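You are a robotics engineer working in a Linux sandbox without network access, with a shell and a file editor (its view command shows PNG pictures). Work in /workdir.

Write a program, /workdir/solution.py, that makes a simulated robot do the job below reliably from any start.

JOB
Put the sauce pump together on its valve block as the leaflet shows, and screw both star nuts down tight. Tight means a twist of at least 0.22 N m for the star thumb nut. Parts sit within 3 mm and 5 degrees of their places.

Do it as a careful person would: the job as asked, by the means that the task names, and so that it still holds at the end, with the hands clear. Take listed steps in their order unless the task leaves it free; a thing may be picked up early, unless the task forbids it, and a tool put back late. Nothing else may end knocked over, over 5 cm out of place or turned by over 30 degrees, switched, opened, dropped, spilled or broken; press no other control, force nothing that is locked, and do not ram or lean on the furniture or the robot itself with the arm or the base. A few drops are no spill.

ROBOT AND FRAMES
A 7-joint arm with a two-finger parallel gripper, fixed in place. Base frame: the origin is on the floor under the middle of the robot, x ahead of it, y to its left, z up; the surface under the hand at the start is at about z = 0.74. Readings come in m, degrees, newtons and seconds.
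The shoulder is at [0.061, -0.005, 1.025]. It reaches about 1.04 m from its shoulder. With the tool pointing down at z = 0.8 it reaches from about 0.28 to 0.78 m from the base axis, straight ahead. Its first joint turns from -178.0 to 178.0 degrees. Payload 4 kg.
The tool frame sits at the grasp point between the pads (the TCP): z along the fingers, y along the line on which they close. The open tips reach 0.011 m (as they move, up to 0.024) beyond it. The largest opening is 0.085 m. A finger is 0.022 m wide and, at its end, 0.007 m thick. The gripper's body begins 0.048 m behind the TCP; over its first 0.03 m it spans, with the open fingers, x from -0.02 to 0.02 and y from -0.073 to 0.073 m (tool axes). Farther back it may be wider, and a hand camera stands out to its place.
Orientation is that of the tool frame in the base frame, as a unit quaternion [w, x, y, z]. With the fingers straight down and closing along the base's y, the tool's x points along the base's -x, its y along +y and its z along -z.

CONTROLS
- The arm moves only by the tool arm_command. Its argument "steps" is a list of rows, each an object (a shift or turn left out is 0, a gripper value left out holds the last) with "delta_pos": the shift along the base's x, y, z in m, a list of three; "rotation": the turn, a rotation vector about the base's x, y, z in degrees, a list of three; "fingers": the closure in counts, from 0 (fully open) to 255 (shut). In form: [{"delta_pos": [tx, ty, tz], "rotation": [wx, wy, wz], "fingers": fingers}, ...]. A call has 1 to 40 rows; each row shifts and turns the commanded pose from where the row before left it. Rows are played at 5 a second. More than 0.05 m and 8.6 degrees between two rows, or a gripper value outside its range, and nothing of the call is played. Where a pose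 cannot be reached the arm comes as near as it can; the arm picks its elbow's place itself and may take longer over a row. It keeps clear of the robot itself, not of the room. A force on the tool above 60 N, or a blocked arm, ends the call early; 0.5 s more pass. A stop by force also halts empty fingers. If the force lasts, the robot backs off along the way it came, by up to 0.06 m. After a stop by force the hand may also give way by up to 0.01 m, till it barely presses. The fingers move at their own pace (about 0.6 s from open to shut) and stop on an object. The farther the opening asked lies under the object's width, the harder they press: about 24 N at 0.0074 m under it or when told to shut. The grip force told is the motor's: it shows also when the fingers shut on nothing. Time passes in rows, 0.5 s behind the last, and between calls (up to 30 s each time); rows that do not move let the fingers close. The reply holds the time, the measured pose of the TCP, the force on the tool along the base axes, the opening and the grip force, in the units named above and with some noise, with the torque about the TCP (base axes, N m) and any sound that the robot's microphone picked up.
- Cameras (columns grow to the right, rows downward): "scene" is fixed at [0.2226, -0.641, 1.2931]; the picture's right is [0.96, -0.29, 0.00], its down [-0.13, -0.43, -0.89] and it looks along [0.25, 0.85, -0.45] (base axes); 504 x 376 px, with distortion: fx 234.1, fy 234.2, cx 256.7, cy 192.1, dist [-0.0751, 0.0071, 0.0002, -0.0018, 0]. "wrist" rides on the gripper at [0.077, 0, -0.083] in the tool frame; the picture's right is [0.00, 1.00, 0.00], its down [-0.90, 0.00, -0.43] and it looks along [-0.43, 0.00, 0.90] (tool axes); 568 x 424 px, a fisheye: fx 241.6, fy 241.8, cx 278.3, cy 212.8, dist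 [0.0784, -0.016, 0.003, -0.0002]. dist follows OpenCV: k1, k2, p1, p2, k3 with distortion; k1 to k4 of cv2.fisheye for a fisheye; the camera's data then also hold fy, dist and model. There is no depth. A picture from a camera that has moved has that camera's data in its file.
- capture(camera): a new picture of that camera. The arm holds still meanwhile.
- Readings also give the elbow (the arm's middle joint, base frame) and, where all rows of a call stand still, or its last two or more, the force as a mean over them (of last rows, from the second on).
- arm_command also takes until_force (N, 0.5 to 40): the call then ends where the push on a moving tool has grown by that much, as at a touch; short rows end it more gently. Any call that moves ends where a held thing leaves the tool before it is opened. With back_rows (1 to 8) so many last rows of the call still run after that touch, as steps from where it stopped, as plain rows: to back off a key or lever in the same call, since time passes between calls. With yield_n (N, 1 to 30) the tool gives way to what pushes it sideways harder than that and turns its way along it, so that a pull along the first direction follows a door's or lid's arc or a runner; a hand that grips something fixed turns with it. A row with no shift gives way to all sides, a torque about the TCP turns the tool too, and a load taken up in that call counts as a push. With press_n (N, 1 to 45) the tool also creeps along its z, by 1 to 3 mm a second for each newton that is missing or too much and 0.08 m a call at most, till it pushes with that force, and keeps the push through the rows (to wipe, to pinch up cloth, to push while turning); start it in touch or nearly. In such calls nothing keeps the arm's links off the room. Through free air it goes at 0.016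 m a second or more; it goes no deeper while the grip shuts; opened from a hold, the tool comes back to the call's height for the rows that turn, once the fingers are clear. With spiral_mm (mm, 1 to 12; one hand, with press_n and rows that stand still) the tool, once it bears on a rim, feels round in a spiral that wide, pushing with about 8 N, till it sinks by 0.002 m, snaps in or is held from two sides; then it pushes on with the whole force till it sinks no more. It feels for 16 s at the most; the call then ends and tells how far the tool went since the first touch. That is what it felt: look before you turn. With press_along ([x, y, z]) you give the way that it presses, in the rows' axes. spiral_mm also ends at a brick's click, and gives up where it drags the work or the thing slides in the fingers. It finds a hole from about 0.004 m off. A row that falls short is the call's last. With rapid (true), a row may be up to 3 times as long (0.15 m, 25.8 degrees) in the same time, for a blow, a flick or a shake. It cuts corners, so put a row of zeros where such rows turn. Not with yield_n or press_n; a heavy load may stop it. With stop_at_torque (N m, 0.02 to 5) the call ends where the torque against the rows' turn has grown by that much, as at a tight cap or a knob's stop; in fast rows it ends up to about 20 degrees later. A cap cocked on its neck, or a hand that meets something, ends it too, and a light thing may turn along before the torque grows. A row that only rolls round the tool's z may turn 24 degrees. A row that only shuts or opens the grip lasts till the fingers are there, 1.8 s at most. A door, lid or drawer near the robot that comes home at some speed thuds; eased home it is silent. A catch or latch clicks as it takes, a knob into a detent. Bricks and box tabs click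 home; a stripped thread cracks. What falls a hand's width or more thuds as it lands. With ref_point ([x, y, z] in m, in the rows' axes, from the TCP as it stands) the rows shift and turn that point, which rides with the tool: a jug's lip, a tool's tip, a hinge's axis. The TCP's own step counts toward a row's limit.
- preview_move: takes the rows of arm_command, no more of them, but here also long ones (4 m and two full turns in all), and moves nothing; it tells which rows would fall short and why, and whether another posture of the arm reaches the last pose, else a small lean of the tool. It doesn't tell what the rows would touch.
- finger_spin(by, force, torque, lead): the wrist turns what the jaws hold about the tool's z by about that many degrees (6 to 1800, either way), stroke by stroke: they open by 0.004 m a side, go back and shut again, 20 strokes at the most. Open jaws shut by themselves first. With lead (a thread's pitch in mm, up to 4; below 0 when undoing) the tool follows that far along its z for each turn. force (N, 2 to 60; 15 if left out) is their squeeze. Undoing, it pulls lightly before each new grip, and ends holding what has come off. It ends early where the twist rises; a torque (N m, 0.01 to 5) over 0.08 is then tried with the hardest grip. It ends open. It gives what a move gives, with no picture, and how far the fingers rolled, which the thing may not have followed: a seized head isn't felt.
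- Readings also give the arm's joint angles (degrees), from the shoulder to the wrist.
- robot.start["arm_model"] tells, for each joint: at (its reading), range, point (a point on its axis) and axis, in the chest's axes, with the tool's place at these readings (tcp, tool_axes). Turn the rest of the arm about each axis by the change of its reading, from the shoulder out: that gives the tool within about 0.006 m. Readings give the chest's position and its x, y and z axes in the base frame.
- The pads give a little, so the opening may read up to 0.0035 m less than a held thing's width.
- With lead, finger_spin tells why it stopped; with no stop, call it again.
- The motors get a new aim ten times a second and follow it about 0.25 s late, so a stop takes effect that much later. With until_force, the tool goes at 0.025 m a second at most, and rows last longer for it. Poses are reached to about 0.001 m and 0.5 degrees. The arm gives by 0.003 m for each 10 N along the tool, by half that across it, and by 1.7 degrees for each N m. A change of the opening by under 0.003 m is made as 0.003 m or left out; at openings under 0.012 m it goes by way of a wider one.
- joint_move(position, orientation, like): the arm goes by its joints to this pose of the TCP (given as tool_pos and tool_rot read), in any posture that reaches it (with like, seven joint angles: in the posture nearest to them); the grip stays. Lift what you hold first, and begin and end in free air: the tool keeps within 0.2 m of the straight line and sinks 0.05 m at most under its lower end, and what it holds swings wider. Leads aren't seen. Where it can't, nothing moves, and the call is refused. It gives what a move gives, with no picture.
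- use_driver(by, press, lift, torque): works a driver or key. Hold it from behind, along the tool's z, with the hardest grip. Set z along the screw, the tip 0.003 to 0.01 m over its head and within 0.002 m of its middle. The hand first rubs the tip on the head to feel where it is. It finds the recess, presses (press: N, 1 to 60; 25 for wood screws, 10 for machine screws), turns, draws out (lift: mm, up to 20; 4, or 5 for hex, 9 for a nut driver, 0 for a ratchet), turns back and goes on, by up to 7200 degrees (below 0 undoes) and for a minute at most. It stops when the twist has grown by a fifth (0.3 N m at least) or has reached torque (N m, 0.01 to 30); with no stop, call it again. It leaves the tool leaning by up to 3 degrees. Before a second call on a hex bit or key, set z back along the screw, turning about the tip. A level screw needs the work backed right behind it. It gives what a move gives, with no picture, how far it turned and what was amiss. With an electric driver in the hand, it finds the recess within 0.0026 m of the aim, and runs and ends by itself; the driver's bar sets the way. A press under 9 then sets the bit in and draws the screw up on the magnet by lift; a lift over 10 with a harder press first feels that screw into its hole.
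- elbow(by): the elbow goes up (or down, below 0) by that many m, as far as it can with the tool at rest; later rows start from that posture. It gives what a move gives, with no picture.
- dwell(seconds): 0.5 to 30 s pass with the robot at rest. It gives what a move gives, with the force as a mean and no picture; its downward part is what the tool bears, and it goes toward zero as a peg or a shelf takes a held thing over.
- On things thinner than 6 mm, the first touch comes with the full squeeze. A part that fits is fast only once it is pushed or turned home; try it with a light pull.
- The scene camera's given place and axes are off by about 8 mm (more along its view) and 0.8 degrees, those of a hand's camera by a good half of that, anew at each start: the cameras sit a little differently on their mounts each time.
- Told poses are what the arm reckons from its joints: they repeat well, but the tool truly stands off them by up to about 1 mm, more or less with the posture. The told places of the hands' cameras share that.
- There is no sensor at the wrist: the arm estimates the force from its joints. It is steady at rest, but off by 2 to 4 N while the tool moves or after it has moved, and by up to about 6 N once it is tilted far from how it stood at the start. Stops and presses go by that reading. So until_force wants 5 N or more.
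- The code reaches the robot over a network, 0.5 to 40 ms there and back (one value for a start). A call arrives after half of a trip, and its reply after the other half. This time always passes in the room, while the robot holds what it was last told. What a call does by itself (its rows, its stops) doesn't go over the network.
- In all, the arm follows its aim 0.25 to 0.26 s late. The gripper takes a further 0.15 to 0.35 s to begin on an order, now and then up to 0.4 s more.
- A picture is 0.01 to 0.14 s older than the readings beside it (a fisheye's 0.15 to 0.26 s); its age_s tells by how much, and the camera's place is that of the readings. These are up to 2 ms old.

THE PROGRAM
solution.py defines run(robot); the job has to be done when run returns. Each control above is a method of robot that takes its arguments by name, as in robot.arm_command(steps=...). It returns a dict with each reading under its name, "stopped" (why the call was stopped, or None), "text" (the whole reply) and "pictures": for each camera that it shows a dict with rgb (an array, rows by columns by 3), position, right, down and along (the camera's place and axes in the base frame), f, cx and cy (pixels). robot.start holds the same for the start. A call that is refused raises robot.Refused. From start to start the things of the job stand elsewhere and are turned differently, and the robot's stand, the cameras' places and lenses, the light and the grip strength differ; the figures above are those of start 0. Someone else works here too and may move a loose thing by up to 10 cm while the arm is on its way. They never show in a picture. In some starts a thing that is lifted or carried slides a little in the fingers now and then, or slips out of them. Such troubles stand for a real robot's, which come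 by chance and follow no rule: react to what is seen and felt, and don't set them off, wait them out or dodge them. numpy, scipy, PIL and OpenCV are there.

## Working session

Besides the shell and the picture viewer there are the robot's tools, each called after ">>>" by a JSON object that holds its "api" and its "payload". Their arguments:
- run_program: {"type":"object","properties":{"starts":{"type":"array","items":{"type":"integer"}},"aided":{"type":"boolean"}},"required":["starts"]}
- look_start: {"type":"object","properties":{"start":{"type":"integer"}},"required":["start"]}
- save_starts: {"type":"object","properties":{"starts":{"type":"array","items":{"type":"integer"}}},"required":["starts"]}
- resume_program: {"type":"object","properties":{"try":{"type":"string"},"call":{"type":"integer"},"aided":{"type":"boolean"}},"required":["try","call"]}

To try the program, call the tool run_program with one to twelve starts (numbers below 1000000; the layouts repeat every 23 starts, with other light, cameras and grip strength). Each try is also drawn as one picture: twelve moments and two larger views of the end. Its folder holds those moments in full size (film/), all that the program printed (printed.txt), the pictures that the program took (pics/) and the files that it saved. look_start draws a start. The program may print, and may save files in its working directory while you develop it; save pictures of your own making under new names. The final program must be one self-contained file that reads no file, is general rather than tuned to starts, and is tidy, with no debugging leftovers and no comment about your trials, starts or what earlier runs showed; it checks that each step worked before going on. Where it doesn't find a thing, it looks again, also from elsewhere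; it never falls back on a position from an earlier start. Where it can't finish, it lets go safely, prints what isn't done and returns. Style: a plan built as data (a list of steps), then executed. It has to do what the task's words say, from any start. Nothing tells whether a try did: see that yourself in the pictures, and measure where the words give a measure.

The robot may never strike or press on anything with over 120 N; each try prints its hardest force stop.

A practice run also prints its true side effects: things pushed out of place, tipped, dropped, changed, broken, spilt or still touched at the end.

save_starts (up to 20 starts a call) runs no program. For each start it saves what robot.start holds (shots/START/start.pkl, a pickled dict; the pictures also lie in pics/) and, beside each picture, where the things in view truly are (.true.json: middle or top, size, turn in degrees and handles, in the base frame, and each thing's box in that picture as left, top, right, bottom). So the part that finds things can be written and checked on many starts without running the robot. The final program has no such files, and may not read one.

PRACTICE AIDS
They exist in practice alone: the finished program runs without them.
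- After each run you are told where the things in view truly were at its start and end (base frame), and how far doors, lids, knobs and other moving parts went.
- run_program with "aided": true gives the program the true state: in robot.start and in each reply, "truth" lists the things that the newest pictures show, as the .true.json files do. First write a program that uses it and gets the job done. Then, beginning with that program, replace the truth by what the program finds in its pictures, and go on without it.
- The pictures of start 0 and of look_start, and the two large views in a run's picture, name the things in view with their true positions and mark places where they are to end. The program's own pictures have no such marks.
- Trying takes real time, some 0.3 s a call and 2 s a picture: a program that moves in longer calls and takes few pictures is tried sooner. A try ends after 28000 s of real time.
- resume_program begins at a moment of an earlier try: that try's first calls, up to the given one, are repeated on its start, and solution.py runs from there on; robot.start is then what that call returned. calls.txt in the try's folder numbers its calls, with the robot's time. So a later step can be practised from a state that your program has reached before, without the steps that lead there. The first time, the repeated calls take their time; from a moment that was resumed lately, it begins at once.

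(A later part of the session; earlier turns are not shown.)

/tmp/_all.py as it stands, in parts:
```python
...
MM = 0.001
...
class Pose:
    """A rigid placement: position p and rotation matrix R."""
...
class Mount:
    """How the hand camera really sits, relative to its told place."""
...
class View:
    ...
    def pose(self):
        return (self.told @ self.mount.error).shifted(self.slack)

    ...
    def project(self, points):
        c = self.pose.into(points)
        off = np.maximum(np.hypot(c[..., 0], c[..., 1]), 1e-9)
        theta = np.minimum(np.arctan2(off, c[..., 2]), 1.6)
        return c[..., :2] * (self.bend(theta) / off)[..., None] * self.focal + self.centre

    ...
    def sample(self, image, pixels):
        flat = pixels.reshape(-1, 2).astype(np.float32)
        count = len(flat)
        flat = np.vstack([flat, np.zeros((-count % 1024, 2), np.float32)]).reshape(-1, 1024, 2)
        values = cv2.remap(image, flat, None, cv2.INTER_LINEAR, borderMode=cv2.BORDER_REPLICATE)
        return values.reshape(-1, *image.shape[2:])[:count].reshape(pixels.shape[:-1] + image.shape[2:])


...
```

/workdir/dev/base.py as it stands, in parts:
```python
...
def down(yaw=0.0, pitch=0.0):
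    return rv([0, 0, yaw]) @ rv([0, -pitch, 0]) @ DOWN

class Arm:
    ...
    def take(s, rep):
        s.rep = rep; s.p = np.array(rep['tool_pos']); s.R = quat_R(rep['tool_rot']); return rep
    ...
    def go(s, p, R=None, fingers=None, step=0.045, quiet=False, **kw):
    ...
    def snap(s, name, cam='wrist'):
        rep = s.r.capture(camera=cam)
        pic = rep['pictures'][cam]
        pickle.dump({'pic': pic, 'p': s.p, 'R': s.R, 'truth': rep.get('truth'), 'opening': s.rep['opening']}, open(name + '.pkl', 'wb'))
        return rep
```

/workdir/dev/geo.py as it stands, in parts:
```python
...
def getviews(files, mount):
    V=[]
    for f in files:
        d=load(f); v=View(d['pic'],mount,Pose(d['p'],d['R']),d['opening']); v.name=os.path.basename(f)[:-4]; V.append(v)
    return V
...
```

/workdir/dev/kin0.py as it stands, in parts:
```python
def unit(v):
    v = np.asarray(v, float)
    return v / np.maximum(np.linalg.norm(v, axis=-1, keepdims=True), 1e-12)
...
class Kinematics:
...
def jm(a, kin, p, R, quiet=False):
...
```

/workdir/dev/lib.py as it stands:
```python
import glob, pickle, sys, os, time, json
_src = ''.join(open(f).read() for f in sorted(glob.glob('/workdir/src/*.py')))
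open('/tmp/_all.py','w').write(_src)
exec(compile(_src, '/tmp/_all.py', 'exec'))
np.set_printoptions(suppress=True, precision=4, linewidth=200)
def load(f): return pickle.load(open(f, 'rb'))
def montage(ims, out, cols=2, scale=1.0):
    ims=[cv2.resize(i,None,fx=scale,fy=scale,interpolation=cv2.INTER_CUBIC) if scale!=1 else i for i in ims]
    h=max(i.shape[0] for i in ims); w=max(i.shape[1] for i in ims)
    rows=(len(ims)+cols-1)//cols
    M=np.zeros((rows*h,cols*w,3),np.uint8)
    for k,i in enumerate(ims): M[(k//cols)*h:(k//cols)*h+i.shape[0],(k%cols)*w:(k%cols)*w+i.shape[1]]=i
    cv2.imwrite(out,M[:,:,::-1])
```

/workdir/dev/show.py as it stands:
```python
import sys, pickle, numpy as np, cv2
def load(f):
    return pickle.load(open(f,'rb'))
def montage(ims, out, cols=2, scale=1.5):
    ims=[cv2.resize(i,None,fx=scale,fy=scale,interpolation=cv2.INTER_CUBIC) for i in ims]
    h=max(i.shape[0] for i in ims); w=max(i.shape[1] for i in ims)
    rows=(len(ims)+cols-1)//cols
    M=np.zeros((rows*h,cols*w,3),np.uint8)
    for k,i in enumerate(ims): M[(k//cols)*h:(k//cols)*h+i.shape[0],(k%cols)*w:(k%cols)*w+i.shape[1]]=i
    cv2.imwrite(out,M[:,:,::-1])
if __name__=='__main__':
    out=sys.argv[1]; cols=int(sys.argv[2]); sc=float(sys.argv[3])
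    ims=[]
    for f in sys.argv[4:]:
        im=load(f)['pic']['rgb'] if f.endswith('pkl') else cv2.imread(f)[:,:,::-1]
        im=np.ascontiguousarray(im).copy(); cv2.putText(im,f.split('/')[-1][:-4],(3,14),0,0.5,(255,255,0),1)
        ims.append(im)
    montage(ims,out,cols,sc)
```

View /workdir/view/a.png

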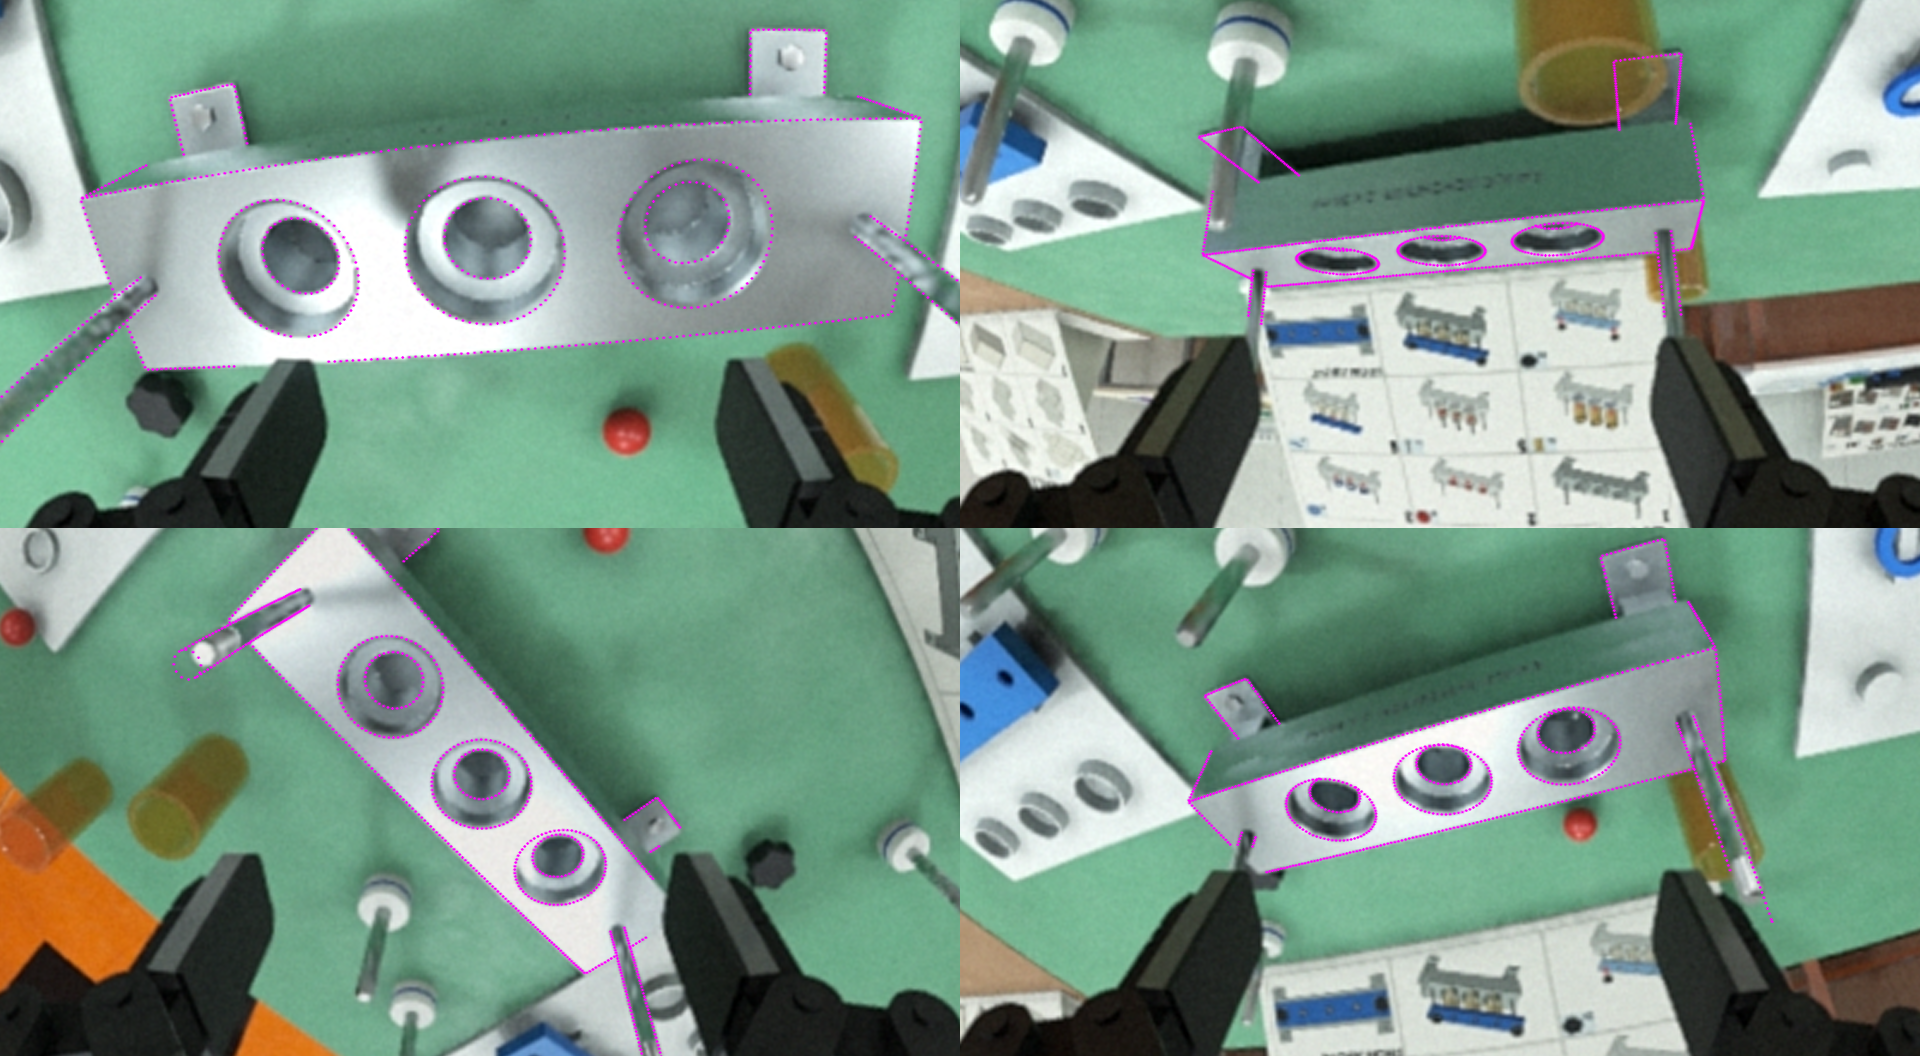

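View /workdir/view/b.png

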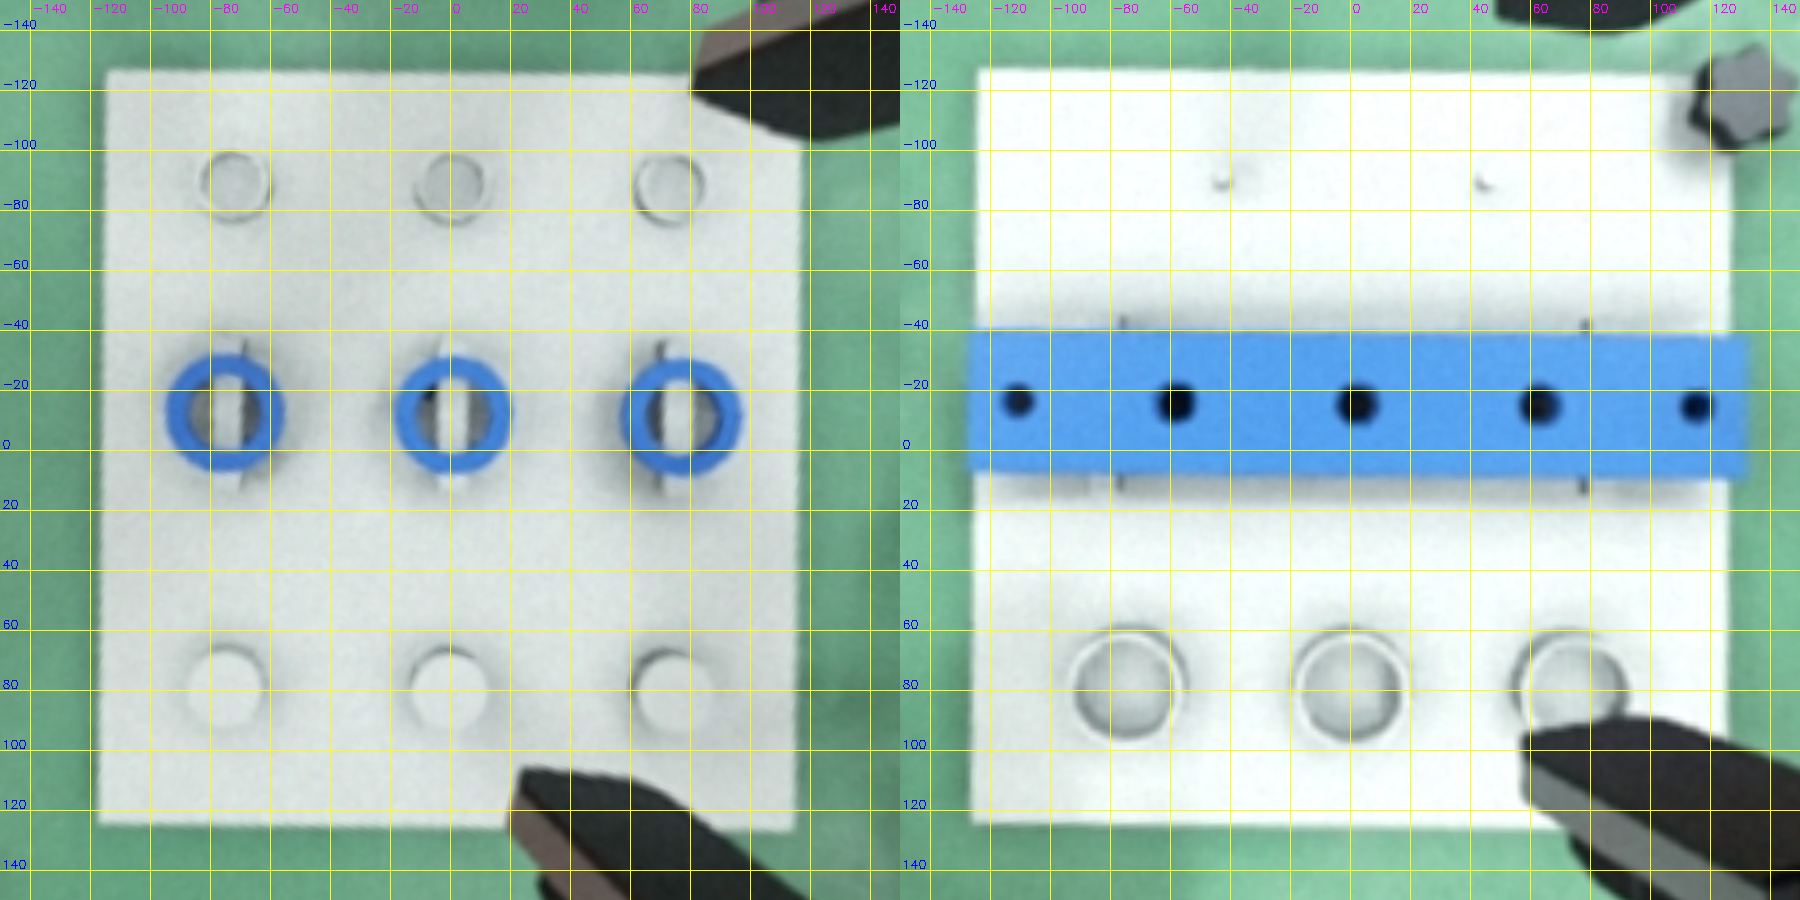

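```bash
cd /workdir
cat > /tmp/g3.py <<'EOF'
exec(open('/workdir/dev/geo.py').read())
m=Mount(); V=getviews(sorted(f for f in glob.glob('runs/005_start0/*.pkl') if 'hand' not in f),m)
p,R,sl,ts=load('dev/cal1.pkl'); m.error=Pose(p,R)
for v,s in zip(V,sl): v.slack=s
D={v.name:v for v in V}
ims=[]
for n in ('b10','b08','b04','b12','b07','b02'):
  v=D[n]
  for s in (-1,1):
    c=np.array([0.6452-s*0.0001,0.1194+s*0.108,0.74]); side=unit(np.cross(v.pose.p-c,Z))
    a,z=np.meshgrid(np.arange(-10,10,1/8),np.arange(170,120,-1/8))
    im=v.sample(v.rgb,v.project(c+a[...,None]*MM*side+z[...,None]*MM*Z))
    for g in range(125,170,5): cv2.line(im,(0,(170-g)*8),(20,(170-g)*8),(255,255,0),1); cv2.putText(im,str(g),(22,(170-g)*8+4),0,0.35,(255,0,255),1)
    ims.append(im)
montage(ims,'view/a.png',12)
# leaflet
print(load('runs/003_start0/leaf4.pkl')['truth'][-1])
EOF
python3 /tmp/g3.py
cat dev/base.py dev/kin0.py > solution.py; cat >> solution.py <<'EOF'

def tip(o): return math.sqrt(0.0575**2 - (o / 2 - 0.0057)**2) - 0.033
def counts(o): return int(np.clip(round(255 * (1 - o / 0.0853)), 0, 255))
def run(robot):
    import sys; sys.stdout = open('log.txt', 'w', buffering=1)
    np.set_printoptions(suppress=True,precision=4,linewidth=200)
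    a = Arm(robot); kin = Kinematics(robot.start)
    aim = [None]
    def rep(tag):
        r = a.rep; print(tag, a.p, 'F', r['ft_force'], 'T', r['wrist_torque'], 'o', r['opening'], r['grip_force'], r['stopped'], {k: v for k, v in r.items() if k not in ('stopped','text','time_s','tool_pos','tool_rot','ft_force','wrist_torque','opening','grip_force','joint angles','elbow','chest position','chest axes','truth','pictures') and 'joints allow' not in k})
    def over(x, y, yaw, z=0.98):
        if a.p[2] < 0.97: a.go([*a.p[:2], 0.98], quiet=True)
        jm(a, kin, np.array([x, y, z]), down(yaw), True); aim[0] = np.array([x, y, z])
    def to(z, tag='', step=0.04, **kw):
        p = np.array([*aim[0][:2], z])
        rows = a.rows(p, a.R, step, p0=aim[0]) + ([] if kw else [{}])
        a.take(robot.arm_command(steps=rows, **kw)); aim[0] = p
        if a.rep['stopped']: aim[0][2] = a.p[2]
        rep(tag)
    def grip(o): a.take(robot.arm_command(steps=[{'fingers': counts(o)}])); rep('grip %.3f' % o)
    def still(tag): a.take(robot.arm_command(steps=[{}] * 3)); rep(tag)
    BX, BY, TOP = 0.6452, 0.1194, 0.804
    grip(0.022)
    over(0.44, 0.1, 90); to(0.775); to(0.755, 'table', 0.002, until_force=5); still('..'); print('tip', tip(a.rep['opening']))
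    a.take(robot.arm_command(steps=[{'delta_pos': [0, 0, 0.005]}, {}])); rep('up 5')
    # ball
    over(0.4186, 0.4126, 120); grip(0.04); to(0.80); to(0.743 + tip(0.022), 'ball', 0.005, until_force=6); grip(0.012); to(0.85); a.snap('e0')
    over(BX, BY, -30); to(0.85); a.snap('e1'); to(0.80, 'block', 0.002, until_force=5); still('..'); to(a.p[2] + 0.002); grip(0.034); to(0.88); a.snap('e2')
    # ring
    over(0.6117, 0.3566, 176); grip(0.058); to(0.81); to(0.759 + tip(0.039), 'ring', 0.005, until_force=6)
    for o in (0.042, 0.038, 0.034): grip(o)
    to(0.85); a.snap('e3')
    over(BX, BY, -30); to(0.85); a.snap('e4'); to(0.80, 'block', 0.002, until_force=5); still('..'); to(a.p[2] + 0.001); a.snap('e5'); grip(0.05); to(0.88); a.snap('e6')
    # cylinder
    over(0.515, 0.2032, 120); grip(0.062); to(0.85); to(0.79 + tip(0.04), 'cyl', 0.005, until_force=6); grip(0.03); to(0.9); a.snap('e7')
    over(BX, BY, -30); to(0.89); a.snap('e8'); to(0.855, 'seat', 0.002, until_force=5); still('..'); to(0.855, 'seat', 0.001, until_force=15); still('..'); grip(0.056); to(0.95); a.snap('e9')
    # piston
    over(0.5315, 0.0757, 120); grip(0.035); to(0.87); to(0.815 + tip(0.01), 'pis', 0.005, until_force=6); grip(0.0); to(0.9); a.snap('e10')
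    over(BX, BY, -30); a.snap('e11'); to(0.93, 'in', 0.002, until_force=5); still('..')
    for z in (0.92, 0.905, 0.89): to(z, 'in', 0.003, until_force=15); still('..')
    a.snap('e12'); grip(0.03); to(0.97); a.snap('e13')
    # yoke
    over(0.527, -0.1908, 92.49); grip(0.07); to(0.81); to(0.759 + tip(0.046), 'yoke', 0.005, until_force=6); grip(0.0); to(0.9); a.snap('e14')
    over(BX, BY, 90.06); to(0.93); a.snap('e15'); to(0.88, 'on', 0.002, until_force=5); still('..'); to(0.88, 'on', 0.002, until_force=10); still('..'); grip(0.062); to(0.98); a.snap('e16')
    # nut
    over(0.4312, -0.321, -167.5); grip(0.055); to(0.81); to(0.755 + tip(0.03), 'nut', 0.005, until_force=6); grip(0.0); to(0.9); a.snap('e17')
    over(BX, BY - 0.108, 120); to(0.94); a.snap('e18'); to(0.90, 'stud', 0.002, until_force=5); still('..')
    for k in range(4):
        a.take(robot.finger_spin(by=1800, force=15, torque=0.3, lead=1.25)); rep('spin'); print(a.rep['joint angles'])
        if a.rep['stopped']: break
    a.snap('e19'); a.go([*a.p[:2], 0.98]); a.snap('e20')
EOF
```

```text
{'name': 'seal drain board', 'centre': [0.628, 0.431, 0.749], 'size': [0.24, 0.26, 0.018], 'yaw': -94.0, 'tilt': 0, 'foot_top_z': [0.74, 0.758]}
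```

>>> {"api": "run_program", "payload": {"starts": [0], "aided": true}}

```text
start 0: the program ran to its end; ended at 486 s after 125 calls; force stops 0; side effects: none; picture: runs/006_start0/film.png
truly, at the start (base frame, m): valve ball middle [0.419, 0.414, 0.751], turned 83.0 degrees; seal ring middle [0.621, 0.507, 0.76], turned 86.0 degrees; pump cylinder middle [0.43, 0.256, 0.775], turned -104.0 degrees; piston middle [0.481, -0.001, 0.784], turned 176.0 degrees; valve ball middle [0.494, 0.343, 0.759], turned 117.0 degrees; seal ring middle [0.616, 0.432, 0.76], turned 86.0 degrees; pump cylinder middle [0.515, 0.204, 0.775], turned -122.0 degrees; piston middle [0.531, 0.076, 0.784], turned -159.0 degrees; seal ring middle [0.612, 0.357, 0.76], turned 86.0 degrees; pump cylinder middle [0.746, 0.242, 0.775], turned 21.0 degrees; piston middle [0.813, -0.115, 0.784], turned -96.0 degrees; yoke bar middle [0.527, -0.19, 0.765], turned -88.0 degrees; star thumb nut middle [0.729, -0.056, 0.75], turned 40.0 degrees; star thumb nut middle [0.431, -0.32, 0.758], turned -137.0 degrees; piston drain board middle [0.542, -0.189, 0.75], turned -88.0 degrees
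truly, at the end (base frame, m): seal ring middle [0.621, 0.507, 0.76], turned 86.0 degrees; pump cylinder middle [0.43, 0.256, 0.775], turned -104.0 degrees; piston middle [0.481, -0.001, 0.784], turned 176.0 degrees; valve ball middle [0.494, 0.343, 0.759], turned 117.0 degrees; seal ring middle [0.616, 0.432, 0.76], turned 86.0 degrees; pump cylinder middle [0.645, 0.12, 0.833], turned 88.0 degrees; piston middle [0.646, 0.119, 0.843], turned 50.0 degrees; valve ball middle [0.757, 0.164, 0.751], turned 42.0 degrees; pump cylinder middle [0.746, 0.242, 0.775], turned 21.0 degrees; piston middle [0.813, -0.115, 0.784], turned -96.0 degrees; yoke bar middle [0.646, 0.12, 0.876], turned -90.0 degrees; star thumb nut middle [0.729, -0.056, 0.75], turned 40.0 degrees; star thumb nut middle [0.645, 0.012, 0.889], turned 33.0 degrees; piston drain board middle [0.542, -0.189, 0.75], turned -88.0 degrees; leaflet middle [0.966, 0.04, 0.873], turned -90.0 degrees
```

```bash
cd /workdir; d=$(ls -d runs/* | tail -1); echo $d; sed 's/None {}//' $d/log.txt | cut -c1-330
```

```text
runs/006_start0
grip 0.022 [ 0.4463 -0.1112  1.1305] F [-0.1, 0.0, -0.1] T [0.0, -0.01, 0.0] o 0.0215 0.2 None {'mean force': [-0.02, 0.0, -0.03]}
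 [0.4401 0.0997 0.7748] F [-0.8, 0.8, 0.0] T [-0.13, -0.12, 0.11] o 0.0215 0.1 
table [0.44   0.0998 0.7637] F [-1.4, 1.4, 0.4] T [-0.06, -0.31, 0.2] o 0.0215 0.1 stopped in row 8: the force on the tool changed by as much as was asked; the commanded pose now lies on the row's line, as far along as the tool got {'stopped in row 8': "the force on the tool changed by as much as was asked; the commanded pose no
.. [0.44   0.0997 0.7637] F [-1.4, 1.2, 0.1] T [-0.04, -0.32, 0.19] o 0.0215 0.1 None {'mean force': [-1.31, 1.33, 0.2]}
tip 0.024277809839413377
up 5 [0.4402 0.1    0.769 ] F [-1.3, 0.7, 0.0] T [-0.07, -0.33, -0.07] o 0.0215 0.0 
grip 0.040 [0.4187 0.4125 0.9796] F [-0.1, 0.9, -0.2] T [0.0, -0.18, -0.1] o 0.0397 0.0 None {'mean force': [-0.13, 0.95, -0.21]}
 [0.4186 0.4122 0.7994] F [-1.6, 0.3, 1.1] T [-0.01, -0.31, -0.05] o 0.0397 0.1 
ball [0.4188 0.4123 0.7673] F [-1.1, 0.5, -0.3] T [-0.08, -0.2, 0.06] o 0.0397 0.0 
grip 0.012 [0.4188 0.4124 0.7672] F [-1.2, 0.7, -0.3] T [-0.1, -0.21, 0.04] o 0.0215 19.9 None {'mean force': [-1.17, 0.73, -0.28]}
 [0.4183 0.4127 0.8498] F [-1.6, 0.5, 0.1] T [0.07, -0.25, -0.02] o 0.0215 20.0 
 [0.6448 0.1193 0.8498] F [-1.4, 0.4, 0.7] T [0.0, -0.25, 0.05] o 0.0215 19.7 
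block [0.645  0.1198 0.8217] F [-0.5, 0.8, 1.0] T [-0.02, -0.15, 0.12] o 0.0215 20.4 stopped in row 17: the force on the tool changed by as much as was asked; the commanded pose now lies on the row's line, as far along as the tool got {'stopped in row 17': "the force on the tool changed by as much as was asked; the commanded pos
.. [0.645  0.1198 0.8217] F [-0.6, 0.7, 0.6] T [-0.01, -0.15, 0.12] o 0.0215 20.5 None {'mean force': [-0.52, 0.82, 0.69]}
 [0.6451 0.1198 0.8235] F [0.8, 2.6, -1.0] T [0.04, -0.12, -0.04] o 0.0215 20.1 
grip 0.034 [0.6447 0.1196 0.8252] F [-1.2, 0.8, 0.8] T [0.04, 0.0, -0.08] o 0.0348 0.0 None {'mean force': [-0.3, 0.92, -0.68]}
 [0.6458 0.1197 0.8802] F [-0.8, 0.6, -0.1] T [0.03, -0.15, -0.09] o 0.0339 0.0 
grip 0.058 [0.6116 0.3562 0.9796] F [-0.9, 0.1, -1.0] T [0.03, -0.33, -0.07] o 0.058 0.1 None {'mean force': [-0.87, 0.04, -1.1]}
 [0.6117 0.3564 0.8096] F [-0.3, 0.9, 0.1] T [-0.01, -0.1, -0.03] o 0.058 0.0 
ring [0.612  0.3565 0.7818] F [-0.8, 0.2, 1.4] T [0.04, -0.07, -0.01] o 0.058 0.0 
grip 0.042 [0.612  0.3565 0.7818] F [-0.7, 0.2, 1.4] T [0.04, -0.06, -0.02] o 0.042 0.1 None {'mean force': [-0.74, 0.22, 1.34]}
grip 0.038 [0.612  0.3565 0.7818] F [-0.8, 0.2, 1.3] T [0.03, -0.07, -0.02] o 0.0383 1.3 None {'mean force': [-0.73, 0.22, 1.37]}
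grip 0.034 [0.612  0.3565 0.7823] F [-0.6, -0.1, 2.3] T [0.05, -0.04, -0.05] o 0.0339 0.9 None {'mean force': [-0.82, 0.04, 1.99]}
 [0.612  0.3567 0.8507] F [-1.4, -0.3, 0.8] T [0.11, -0.4, -0.14] o 0.0339 1.5 
 [0.6454 0.1196 0.8501] F [-0.6, 1.1, 2.3] T [-0.1, -0.16, -0.12] o 0.0339 1.0 
block [0.6449 0.1193 0.827 ] F [-1.8, 0.9, 2.2] T [-0.02, -0.21, 0.01] o 0.0331 0.5 stopped in row 15: the force on the tool changed by as much as was asked; the commanded pose now lies on the row's line, as far along as the tool got {'stopped in row 15': "the force on the tool changed by as much as was asked; the commanded pose
.. [0.6451 0.1191 0.827 ] F [-1.6, 0.6, 1.6] T [-0.01, -0.23, 0.01] o 0.0331 0.1 None {'mean force': [-1.54, 0.82, 1.77]}
 [0.6451 0.1192 0.8277] F [-1.5, 0.5, 1.5] T [0.07, -0.22, -0.05] o 0.0331 0.0 
grip 0.050 [0.6451 0.1192 0.8277] F [-1.5, 0.5, 1.5] T [0.07, -0.22, -0.06] o 0.0493 0.0 None {'mean force': [-1.48, 0.61, 1.47]}
 [0.6451 0.1189 0.8802] F [-1.0, 0.8, -0.4] T [-0.12, -0.15, -0.09] o 0.0493 0.0 
grip 0.062 [0.5149 0.2036 0.9805] F [-1.5, 0.1, 0.6] T [0.19, -0.3, -0.13] o 0.0623 0.0 None {'mean force': [-1.48, 0.13, 0.66]}
 [0.5148 0.2032 0.85  ] F [-0.7, 1.5, 0.3] T [-0.06, -0.15, 0.0] o 0.0623 0.1 
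cyl [0.5152 0.203  0.8125] F [0.4, 1.8, -0.3] T [-0.1, 0.0, 0.09] o 0.0623 0.2 
grip 0.030 [0.5151 0.203  0.8126] F [0.4, 1.9, 0.1] T [-0.11, -0.1, 0.02] o 0.0397 19.7 None {'mean force': [0.47, 1.83, 0.08]}
 [0.5148 0.2033 0.8997] F [-1.0, 0.6, 0.5] T [-0.05, -0.04, -0.15] o 0.0397 19.8 
 [0.6454 0.1195 0.89  ] F [-1.4, 0.1, -0.8] T [0.1, -0.33, -0.13] o 0.0397 19.2 
seat [0.6452 0.1195 0.8702] F [-1.1, 0.5, 0.4] T [0.09, -0.25, 0.06] o 0.0397 19.9 stopped in row 13: the force on the tool changed by as much as was asked; the commanded pose now lies on the row's line, as far along as the tool got {'stopped in row 13': "the force on the tool changed by as much as was asked; the commanded pose 
.. [0.6452 0.1195 0.8702] F [-1.1, 0.5, 0.2] T [0.08, -0.25, 0.07] o 0.0397 19.8 None {'mean force': [-1.03, 0.56, 0.26]}
seat [0.6452 0.1199 0.8699] F [-1.5, 0.0, 0.3] T [0.15, -0.25, 0.04] o 0.0397 19.6 stopped in row 13: the force on the tool changed by as much as was asked; the commanded pose now lies on the row's line, as far along as the tool got {'stopped in row 13': "the force on the tool changed by as much as was asked; the commanded pose 
.. [0.6449 0.1194 0.8699] F [-0.8, 1.3, -0.3] T [0.23, -0.24, 0.01] o 0.0397 19.4 None {'mean force': [-1.13, 0.77, 0.07]}
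grip 0.056 [0.645  0.1194 0.8699] F [-0.2, 0.5, 0.1] T [0.12, -0.06, -0.01] o 0.0557 0.1 None {'mean force': [-0.41, 0.83, -0.07]}
 [0.6452 0.1194 0.9501] F [-2.0, 0.4, 0.4] T [-0.01, -0.29, -0.07] o 0.0557 0.1 
grip 0.035 [0.5312 0.0756 0.9799] F [-0.6, 0.9, 0.2] T [-0.04, -0.17, -0.09] o 0.0348 0.0 None {'mean force': [-0.68, 0.85, 0.11]}
 [0.5313 0.0759 0.8704] F [-2.0, 0.7, -0.1] T [-0.01, -0.41, -0.01] o 0.0348 0.1 
pis [0.5318 0.0757 0.8389] F [-2.1, 0.6, 0.0] T [-0.08, -0.49, 0.05] o 0.0348 0.1 
grip 0.000 [0.5318 0.0757 0.8391] F [-2.2, 0.7, 0.5] T [-0.08, -0.5, 0.05] o 0.0099 24.1 None {'mean force': [-2.18, 0.61, 0.2]}
 [0.531  0.0754 0.8999] F [0.2, 0.3, -0.1] T [0.11, -0.06, -0.13] o 0.0099 23.5 
in [0.6451 0.1197 0.9297] F [-0.5, 0.8, 0.4] T [-0.06, -0.13, 0.05] o 0.0099 23.7 
.. [0.6451 0.1197 0.9299] F [-0.8, 1.0, 0.5] T [-0.08, -0.15, 0.04] o 0.0099 24.3 None {'mean force': [-0.69, 0.94, 0.44]}
in [0.6451 0.1197 0.9195] F [-0.3, 1.6, 0.1] T [-0.09, -0.04, 0.05] o 0.0099 23.5 
.. [0.645  0.1198 0.92  ] F [-0.3, 1.7, 0.1] T [-0.09, -0.03, 0.04] o 0.0099 23.7 None {'mean force': [-0.24, 1.66, 0.08]}
in [0.6452 0.1192 0.9051] F [-0.8, 0.6, -0.5] T [0.08, -0.24, 0.02] o 0.0099 24.2 
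.. [0.6452 0.1193 0.905 ] F [-0.7, 0.7, -0.3] T [0.06, -0.22, 0.02] o 0.0096 24.1 None {'mean force': [-0.72, 0.68, -0.43]}
in [0.646  0.1198 0.8969] F [-2.6, 0.6, 10.6] T [-0.04, -0.04, 0.04] o 0.0096 23.9 
.. [0.6461 0.1198 0.8969] F [-2.6, 0.7, 10.6] T [-0.06, -0.04, 0.02] o 0.0096 23.9 None {'mean force': [-2.62, 0.61, 10.59]}
grip 0.030 [0.6459 0.1197 0.8969] F [-0.3, 0.9, 0.6] T [0.0, -0.15, 0.02] o 0.0299 0.1 None {'mean force': [-0.35, 1.05, 0.67]}
 [0.6448 0.1193 0.9705] F [-1.4, 0.5, -0.4] T [-0.01, -0.17, 0.15] o 0.0299 0.0 
grip 0.070 [ 0.5269 -0.1907  0.9801] F [-0.1, 0.9, 0.2] T [0.06, -0.04, -0.06] o 0.0699 0.1 None {'mean force': [-0.02, 0.92, 0.02]}
 [ 0.5265 -0.1908  0.8096] F [-1.3, 0.5, 0.5] T [0.09, -0.32, 0.09] o 0.0699 0.0 
yoke [ 0.527  -0.191   0.7804] F [-0.9, -0.3, 1.5] T [0.22, -0.18, 0.1] o 0.0699 0.1 
grip 0.000 [ 0.5271 -0.1911  0.7806] F [-1.1, -0.8, 2.2] T [0.48, -0.14, 0.08] o 0.0461 23.7 None {'mean force': [-0.88, -0.26, 1.54]}
 [ 0.5265 -0.1907  0.8995] F [-0.8, 0.7, -2.2] T [-0.02, -0.08, -0.06] o 0.0461 24.0 
 [0.6455 0.1196 0.9301] F [-2.0, 0.7, -1.9] T [-0.07, -0.37, -0.05] o 0.0461 23.4 
on [0.6456 0.1197 0.8905] F [-1.6, 0.0, -1.8] T [0.19, -0.27, 0.13] o 0.0461 24.1 stopped in row 24: the force on the tool changed by as much as was asked; the commanded pose now lies on the row's line, as far along as the tool got {'stopped in row 24': "the force on the tool changed by as much as was asked; the commanded pose n
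.. [0.6457 0.1197 0.8908] F [-1.6, 0.2, -1.9] T [0.16, -0.27, 0.12] o 0.0461 24.1 None {'mean force': [-1.52, 0.09, -2.01]}
on [0.6459 0.1197 0.8905] F [-1.9, 0.0, -0.1] T [0.14, -0.27, 0.12] o 0.0461 23.8 stopped in row 5: the force on the tool changed by as much as was asked; the commanded pose now lies on the row's line, as far along as the tool got {'stopped in row 5': "the force on the tool changed by as much as was asked; the commanded pose now
.. [0.6459 0.1197 0.8905] F [-1.8, 0.1, 0.0] T [0.12, -0.27, 0.11] o 0.0461 23.6 None {'mean force': [-1.87, 0.13, 0.03]}
grip 0.062 [0.6459 0.1197 0.8905] F [-1.6, 0.1, 0.1] T [0.17, -0.27, 0.13] o 0.0615 0.1 None {'mean force': [-1.67, 0.18, -0.02]}
 [0.6454 0.119  0.9801] F [-0.7, 0.1, -0.4] T [0.16, -0.04, 0.01] o 0.0615 0.0 
grip 0.055 [ 0.4308 -0.3215  0.98  ] F [-0.5, 1.2, 0.4] T [0.11, -0.07, -0.04] o 0.0548 0.1 None {'mean force': [-0.31, 1.17, 0.1]}
 [ 0.4311 -0.3211  0.8096] F [0.9, 1.5, 1.2] T [-0.05, 0.14, -0.12] o 0.0548 0.0 
nut [ 0.431  -0.321   0.7779] F [-1.1, 0.7, 1.1] T [-0.1, -0.19, 0.18] o 0.0548 0.0 
grip 0.000 [ 0.431  -0.321   0.7778] F [-1.2, 0.8, 1.0] T [-0.12, -0.21, 0.18] o 0.0336 23.6 None {'mean force': [-1.14, 0.83, 1.1]}
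 [ 0.4311 -0.3209  0.9004] F [-3.4, 0.9, -0.3] T [-0.06, -0.47, -0.09] o 0.0336 23.8 
 [0.6451 0.011  0.9401] F [-0.7, 1.1, -0.2] T [-0.05, -0.18, 0.0] o 0.0336 23.9 
stud [0.6452 0.0123 0.9192] F [-0.4, 0.1, 2.2] T [0.19, -0.17, 0.17] o 0.0336 23.7 stopped in row 12: the force on the tool changed by as much as was asked; the commanded pose now lies on the row's line, as far along as the tool got {'stopped in row 12': "the force on the tool changed by as much as was asked; the commanded pose 
.. [0.6452 0.0123 0.9192] F [0.6, 2.1, 1.5] T [0.18, -0.16, 0.16] o 0.0336 23.7 None {'mean force': [0.23, 1.41, 1.78]}
spin [0.6448 0.012  0.9166] F [-1.4, 0.7, 1.2] T [-0.05, -0.16, 0.04] o 0.0508 0.0 None {'mean force': [-1.36, 0.66, 1.18], 'fingers rolled': 840.0, 'strokes': 6}
[18.5, 46.1, 37.5, 68.0, -28.4, 74.1, -162.7]
spin [0.6445 0.0121 0.9144] F [-1.3, 0.0, 1.1] T [0.1, -0.15, 0.0] o 0.0508 0.0 None {'mean force': [-1.49, 0.05, 1.17], 'fingers rolled': 720.0, 'strokes': 5}
[20.3, 46.6, 40.3, 68.8, -29.7, 73.7, -161.6]
spin [0.6448 0.0126 0.9134] F [-1.5, 1.1, -0.2] T [0.0, -0.37, -0.06] o 0.0508 0.2 None {'mean force': [-1.43, 1.19, -0.39], 'fingers rolled': 720.0, 'strokes': 5}
[21.4, 46.8, 41.5, 69.3, -29.9, 73.2, -161.7]
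spin [0.645  0.0125 0.911 ] F [-1.8, 0.6, 0.2] T [0.07, -0.38, 0.14] o 0.0508 0.0 None {'mean force': [-1.83, 0.57, 0.11], 'fingers rolled': 720.0, 'strokes': 5}
[21.9, 47.3, 42.2, 69.0, -29.8, 73.5, -161.7]
go [0.645  0.0125 0.98  ] -> [0.6449 0.0115 0.9805] angerr 0.28 F [-0.1, 0.9, 0.4] open 0.0508 None []
```

View /workdir/view/a.png

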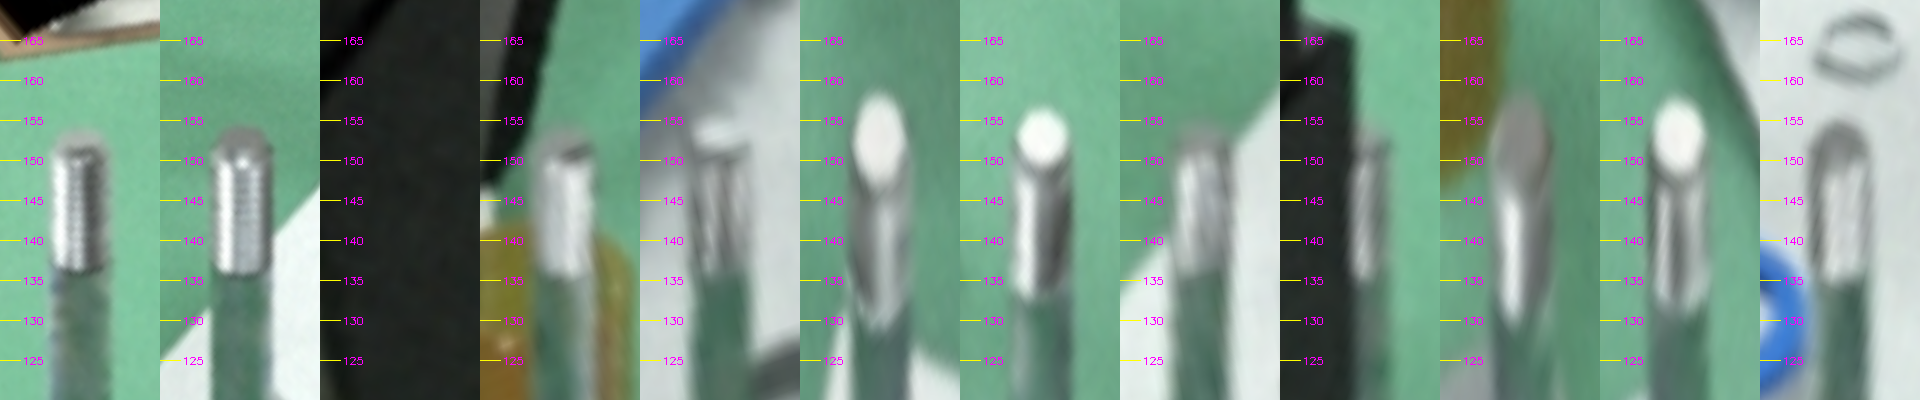

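```bash
cd /workdir; d=runs/006_start0; python3 - <<'EOF'
exec(open('dev/lib.py').read())
ims=[]
for k in (1,2,4,5,6,8,9,11,12,13,14,15,16,18,19,20):
    im=load(f'runs/006_start0/e{k}.pkl')['pic']['rgb'][60:400,90:480].copy(); cv2.putText(im,str(k),(3,14),0,0.5,(255,255,0),1); ims.append(im)
montage(ims,'view/a.png',4,1.27)
for k in (2,6,9,13,16,19,20):
    print(k,[(t['name'][:9],t['centre'],t['tilt'],t['foot_top_z']) for t in load(f'runs/006_start0/e{k}.pkl')['truth'] if abs(t['centre'][0]-.645)<.03 and abs(t['centre'][1]-.12)<.13])
EOF
grep -n "finger_spin" -B1 $d/calls.txt
```

```text
2 [('valve bal', [0.646, 0.12, 0.781], 32, [0.764, 0.798])]
6 [('valve bal', [0.646, 0.12, 0.781], 32, [0.764, 0.798]), ('seal ring', [0.645, 0.12, 0.795], 0, [0.793, 0.798])]
9 [('pump cyli', [0.645, 0.119, 0.833], 0, [0.798, 0.868]), ('seal ring', [0.645, 0.12, 0.795], 0, [0.793, 0.798])]
13 [('pump cyli', [0.645, 0.12, 0.833], 0, [0.798, 0.868]), ('piston', [0.646, 0.119, 0.843], 0, [0.798, 0.887])]
16 [('pump cyli', [0.645, 0.12, 0.833], 0, [0.798, 0.868]), ('piston', [0.646, 0.119, 0.842], 0, [0.798, 0.887]), ('yoke bar', [0.646, 0.12, 0.875], 0, [0.868, 0.882])]
19 [('pump cyli', [0.645, 0.12, 0.833], 0, [0.798, 0.868]), ('piston', [0.646, 0.119, 0.843], 0, [0.798, 0.887]), ('yoke bar', [0.646, 0.12, 0.876], 2, [0.864, 0.887]), ('star thum', [0.645, 0.012, 0.889], 0, [0.879, 0.899])]
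20 [('pump cyli', [0.645, 0.12, 0.833], 0, [0.798, 0.868]), ('piston', [0.646, 0.119, 0.843], 0, [0.798, 0.887]), ('yoke bar', [0.646, 0.12, 0.876], 2, [0.864, 0.887]), ('star thum', [0.645, 0.012, 0.889], 0, [0.879, 0.899])]
118-118 242.6 s arm_command
119:119 305.3 s finger_spin
120:120 365.5 s finger_spin
121:121 425.2 s finger_spin
122:122 485.4 s finger_spin
```

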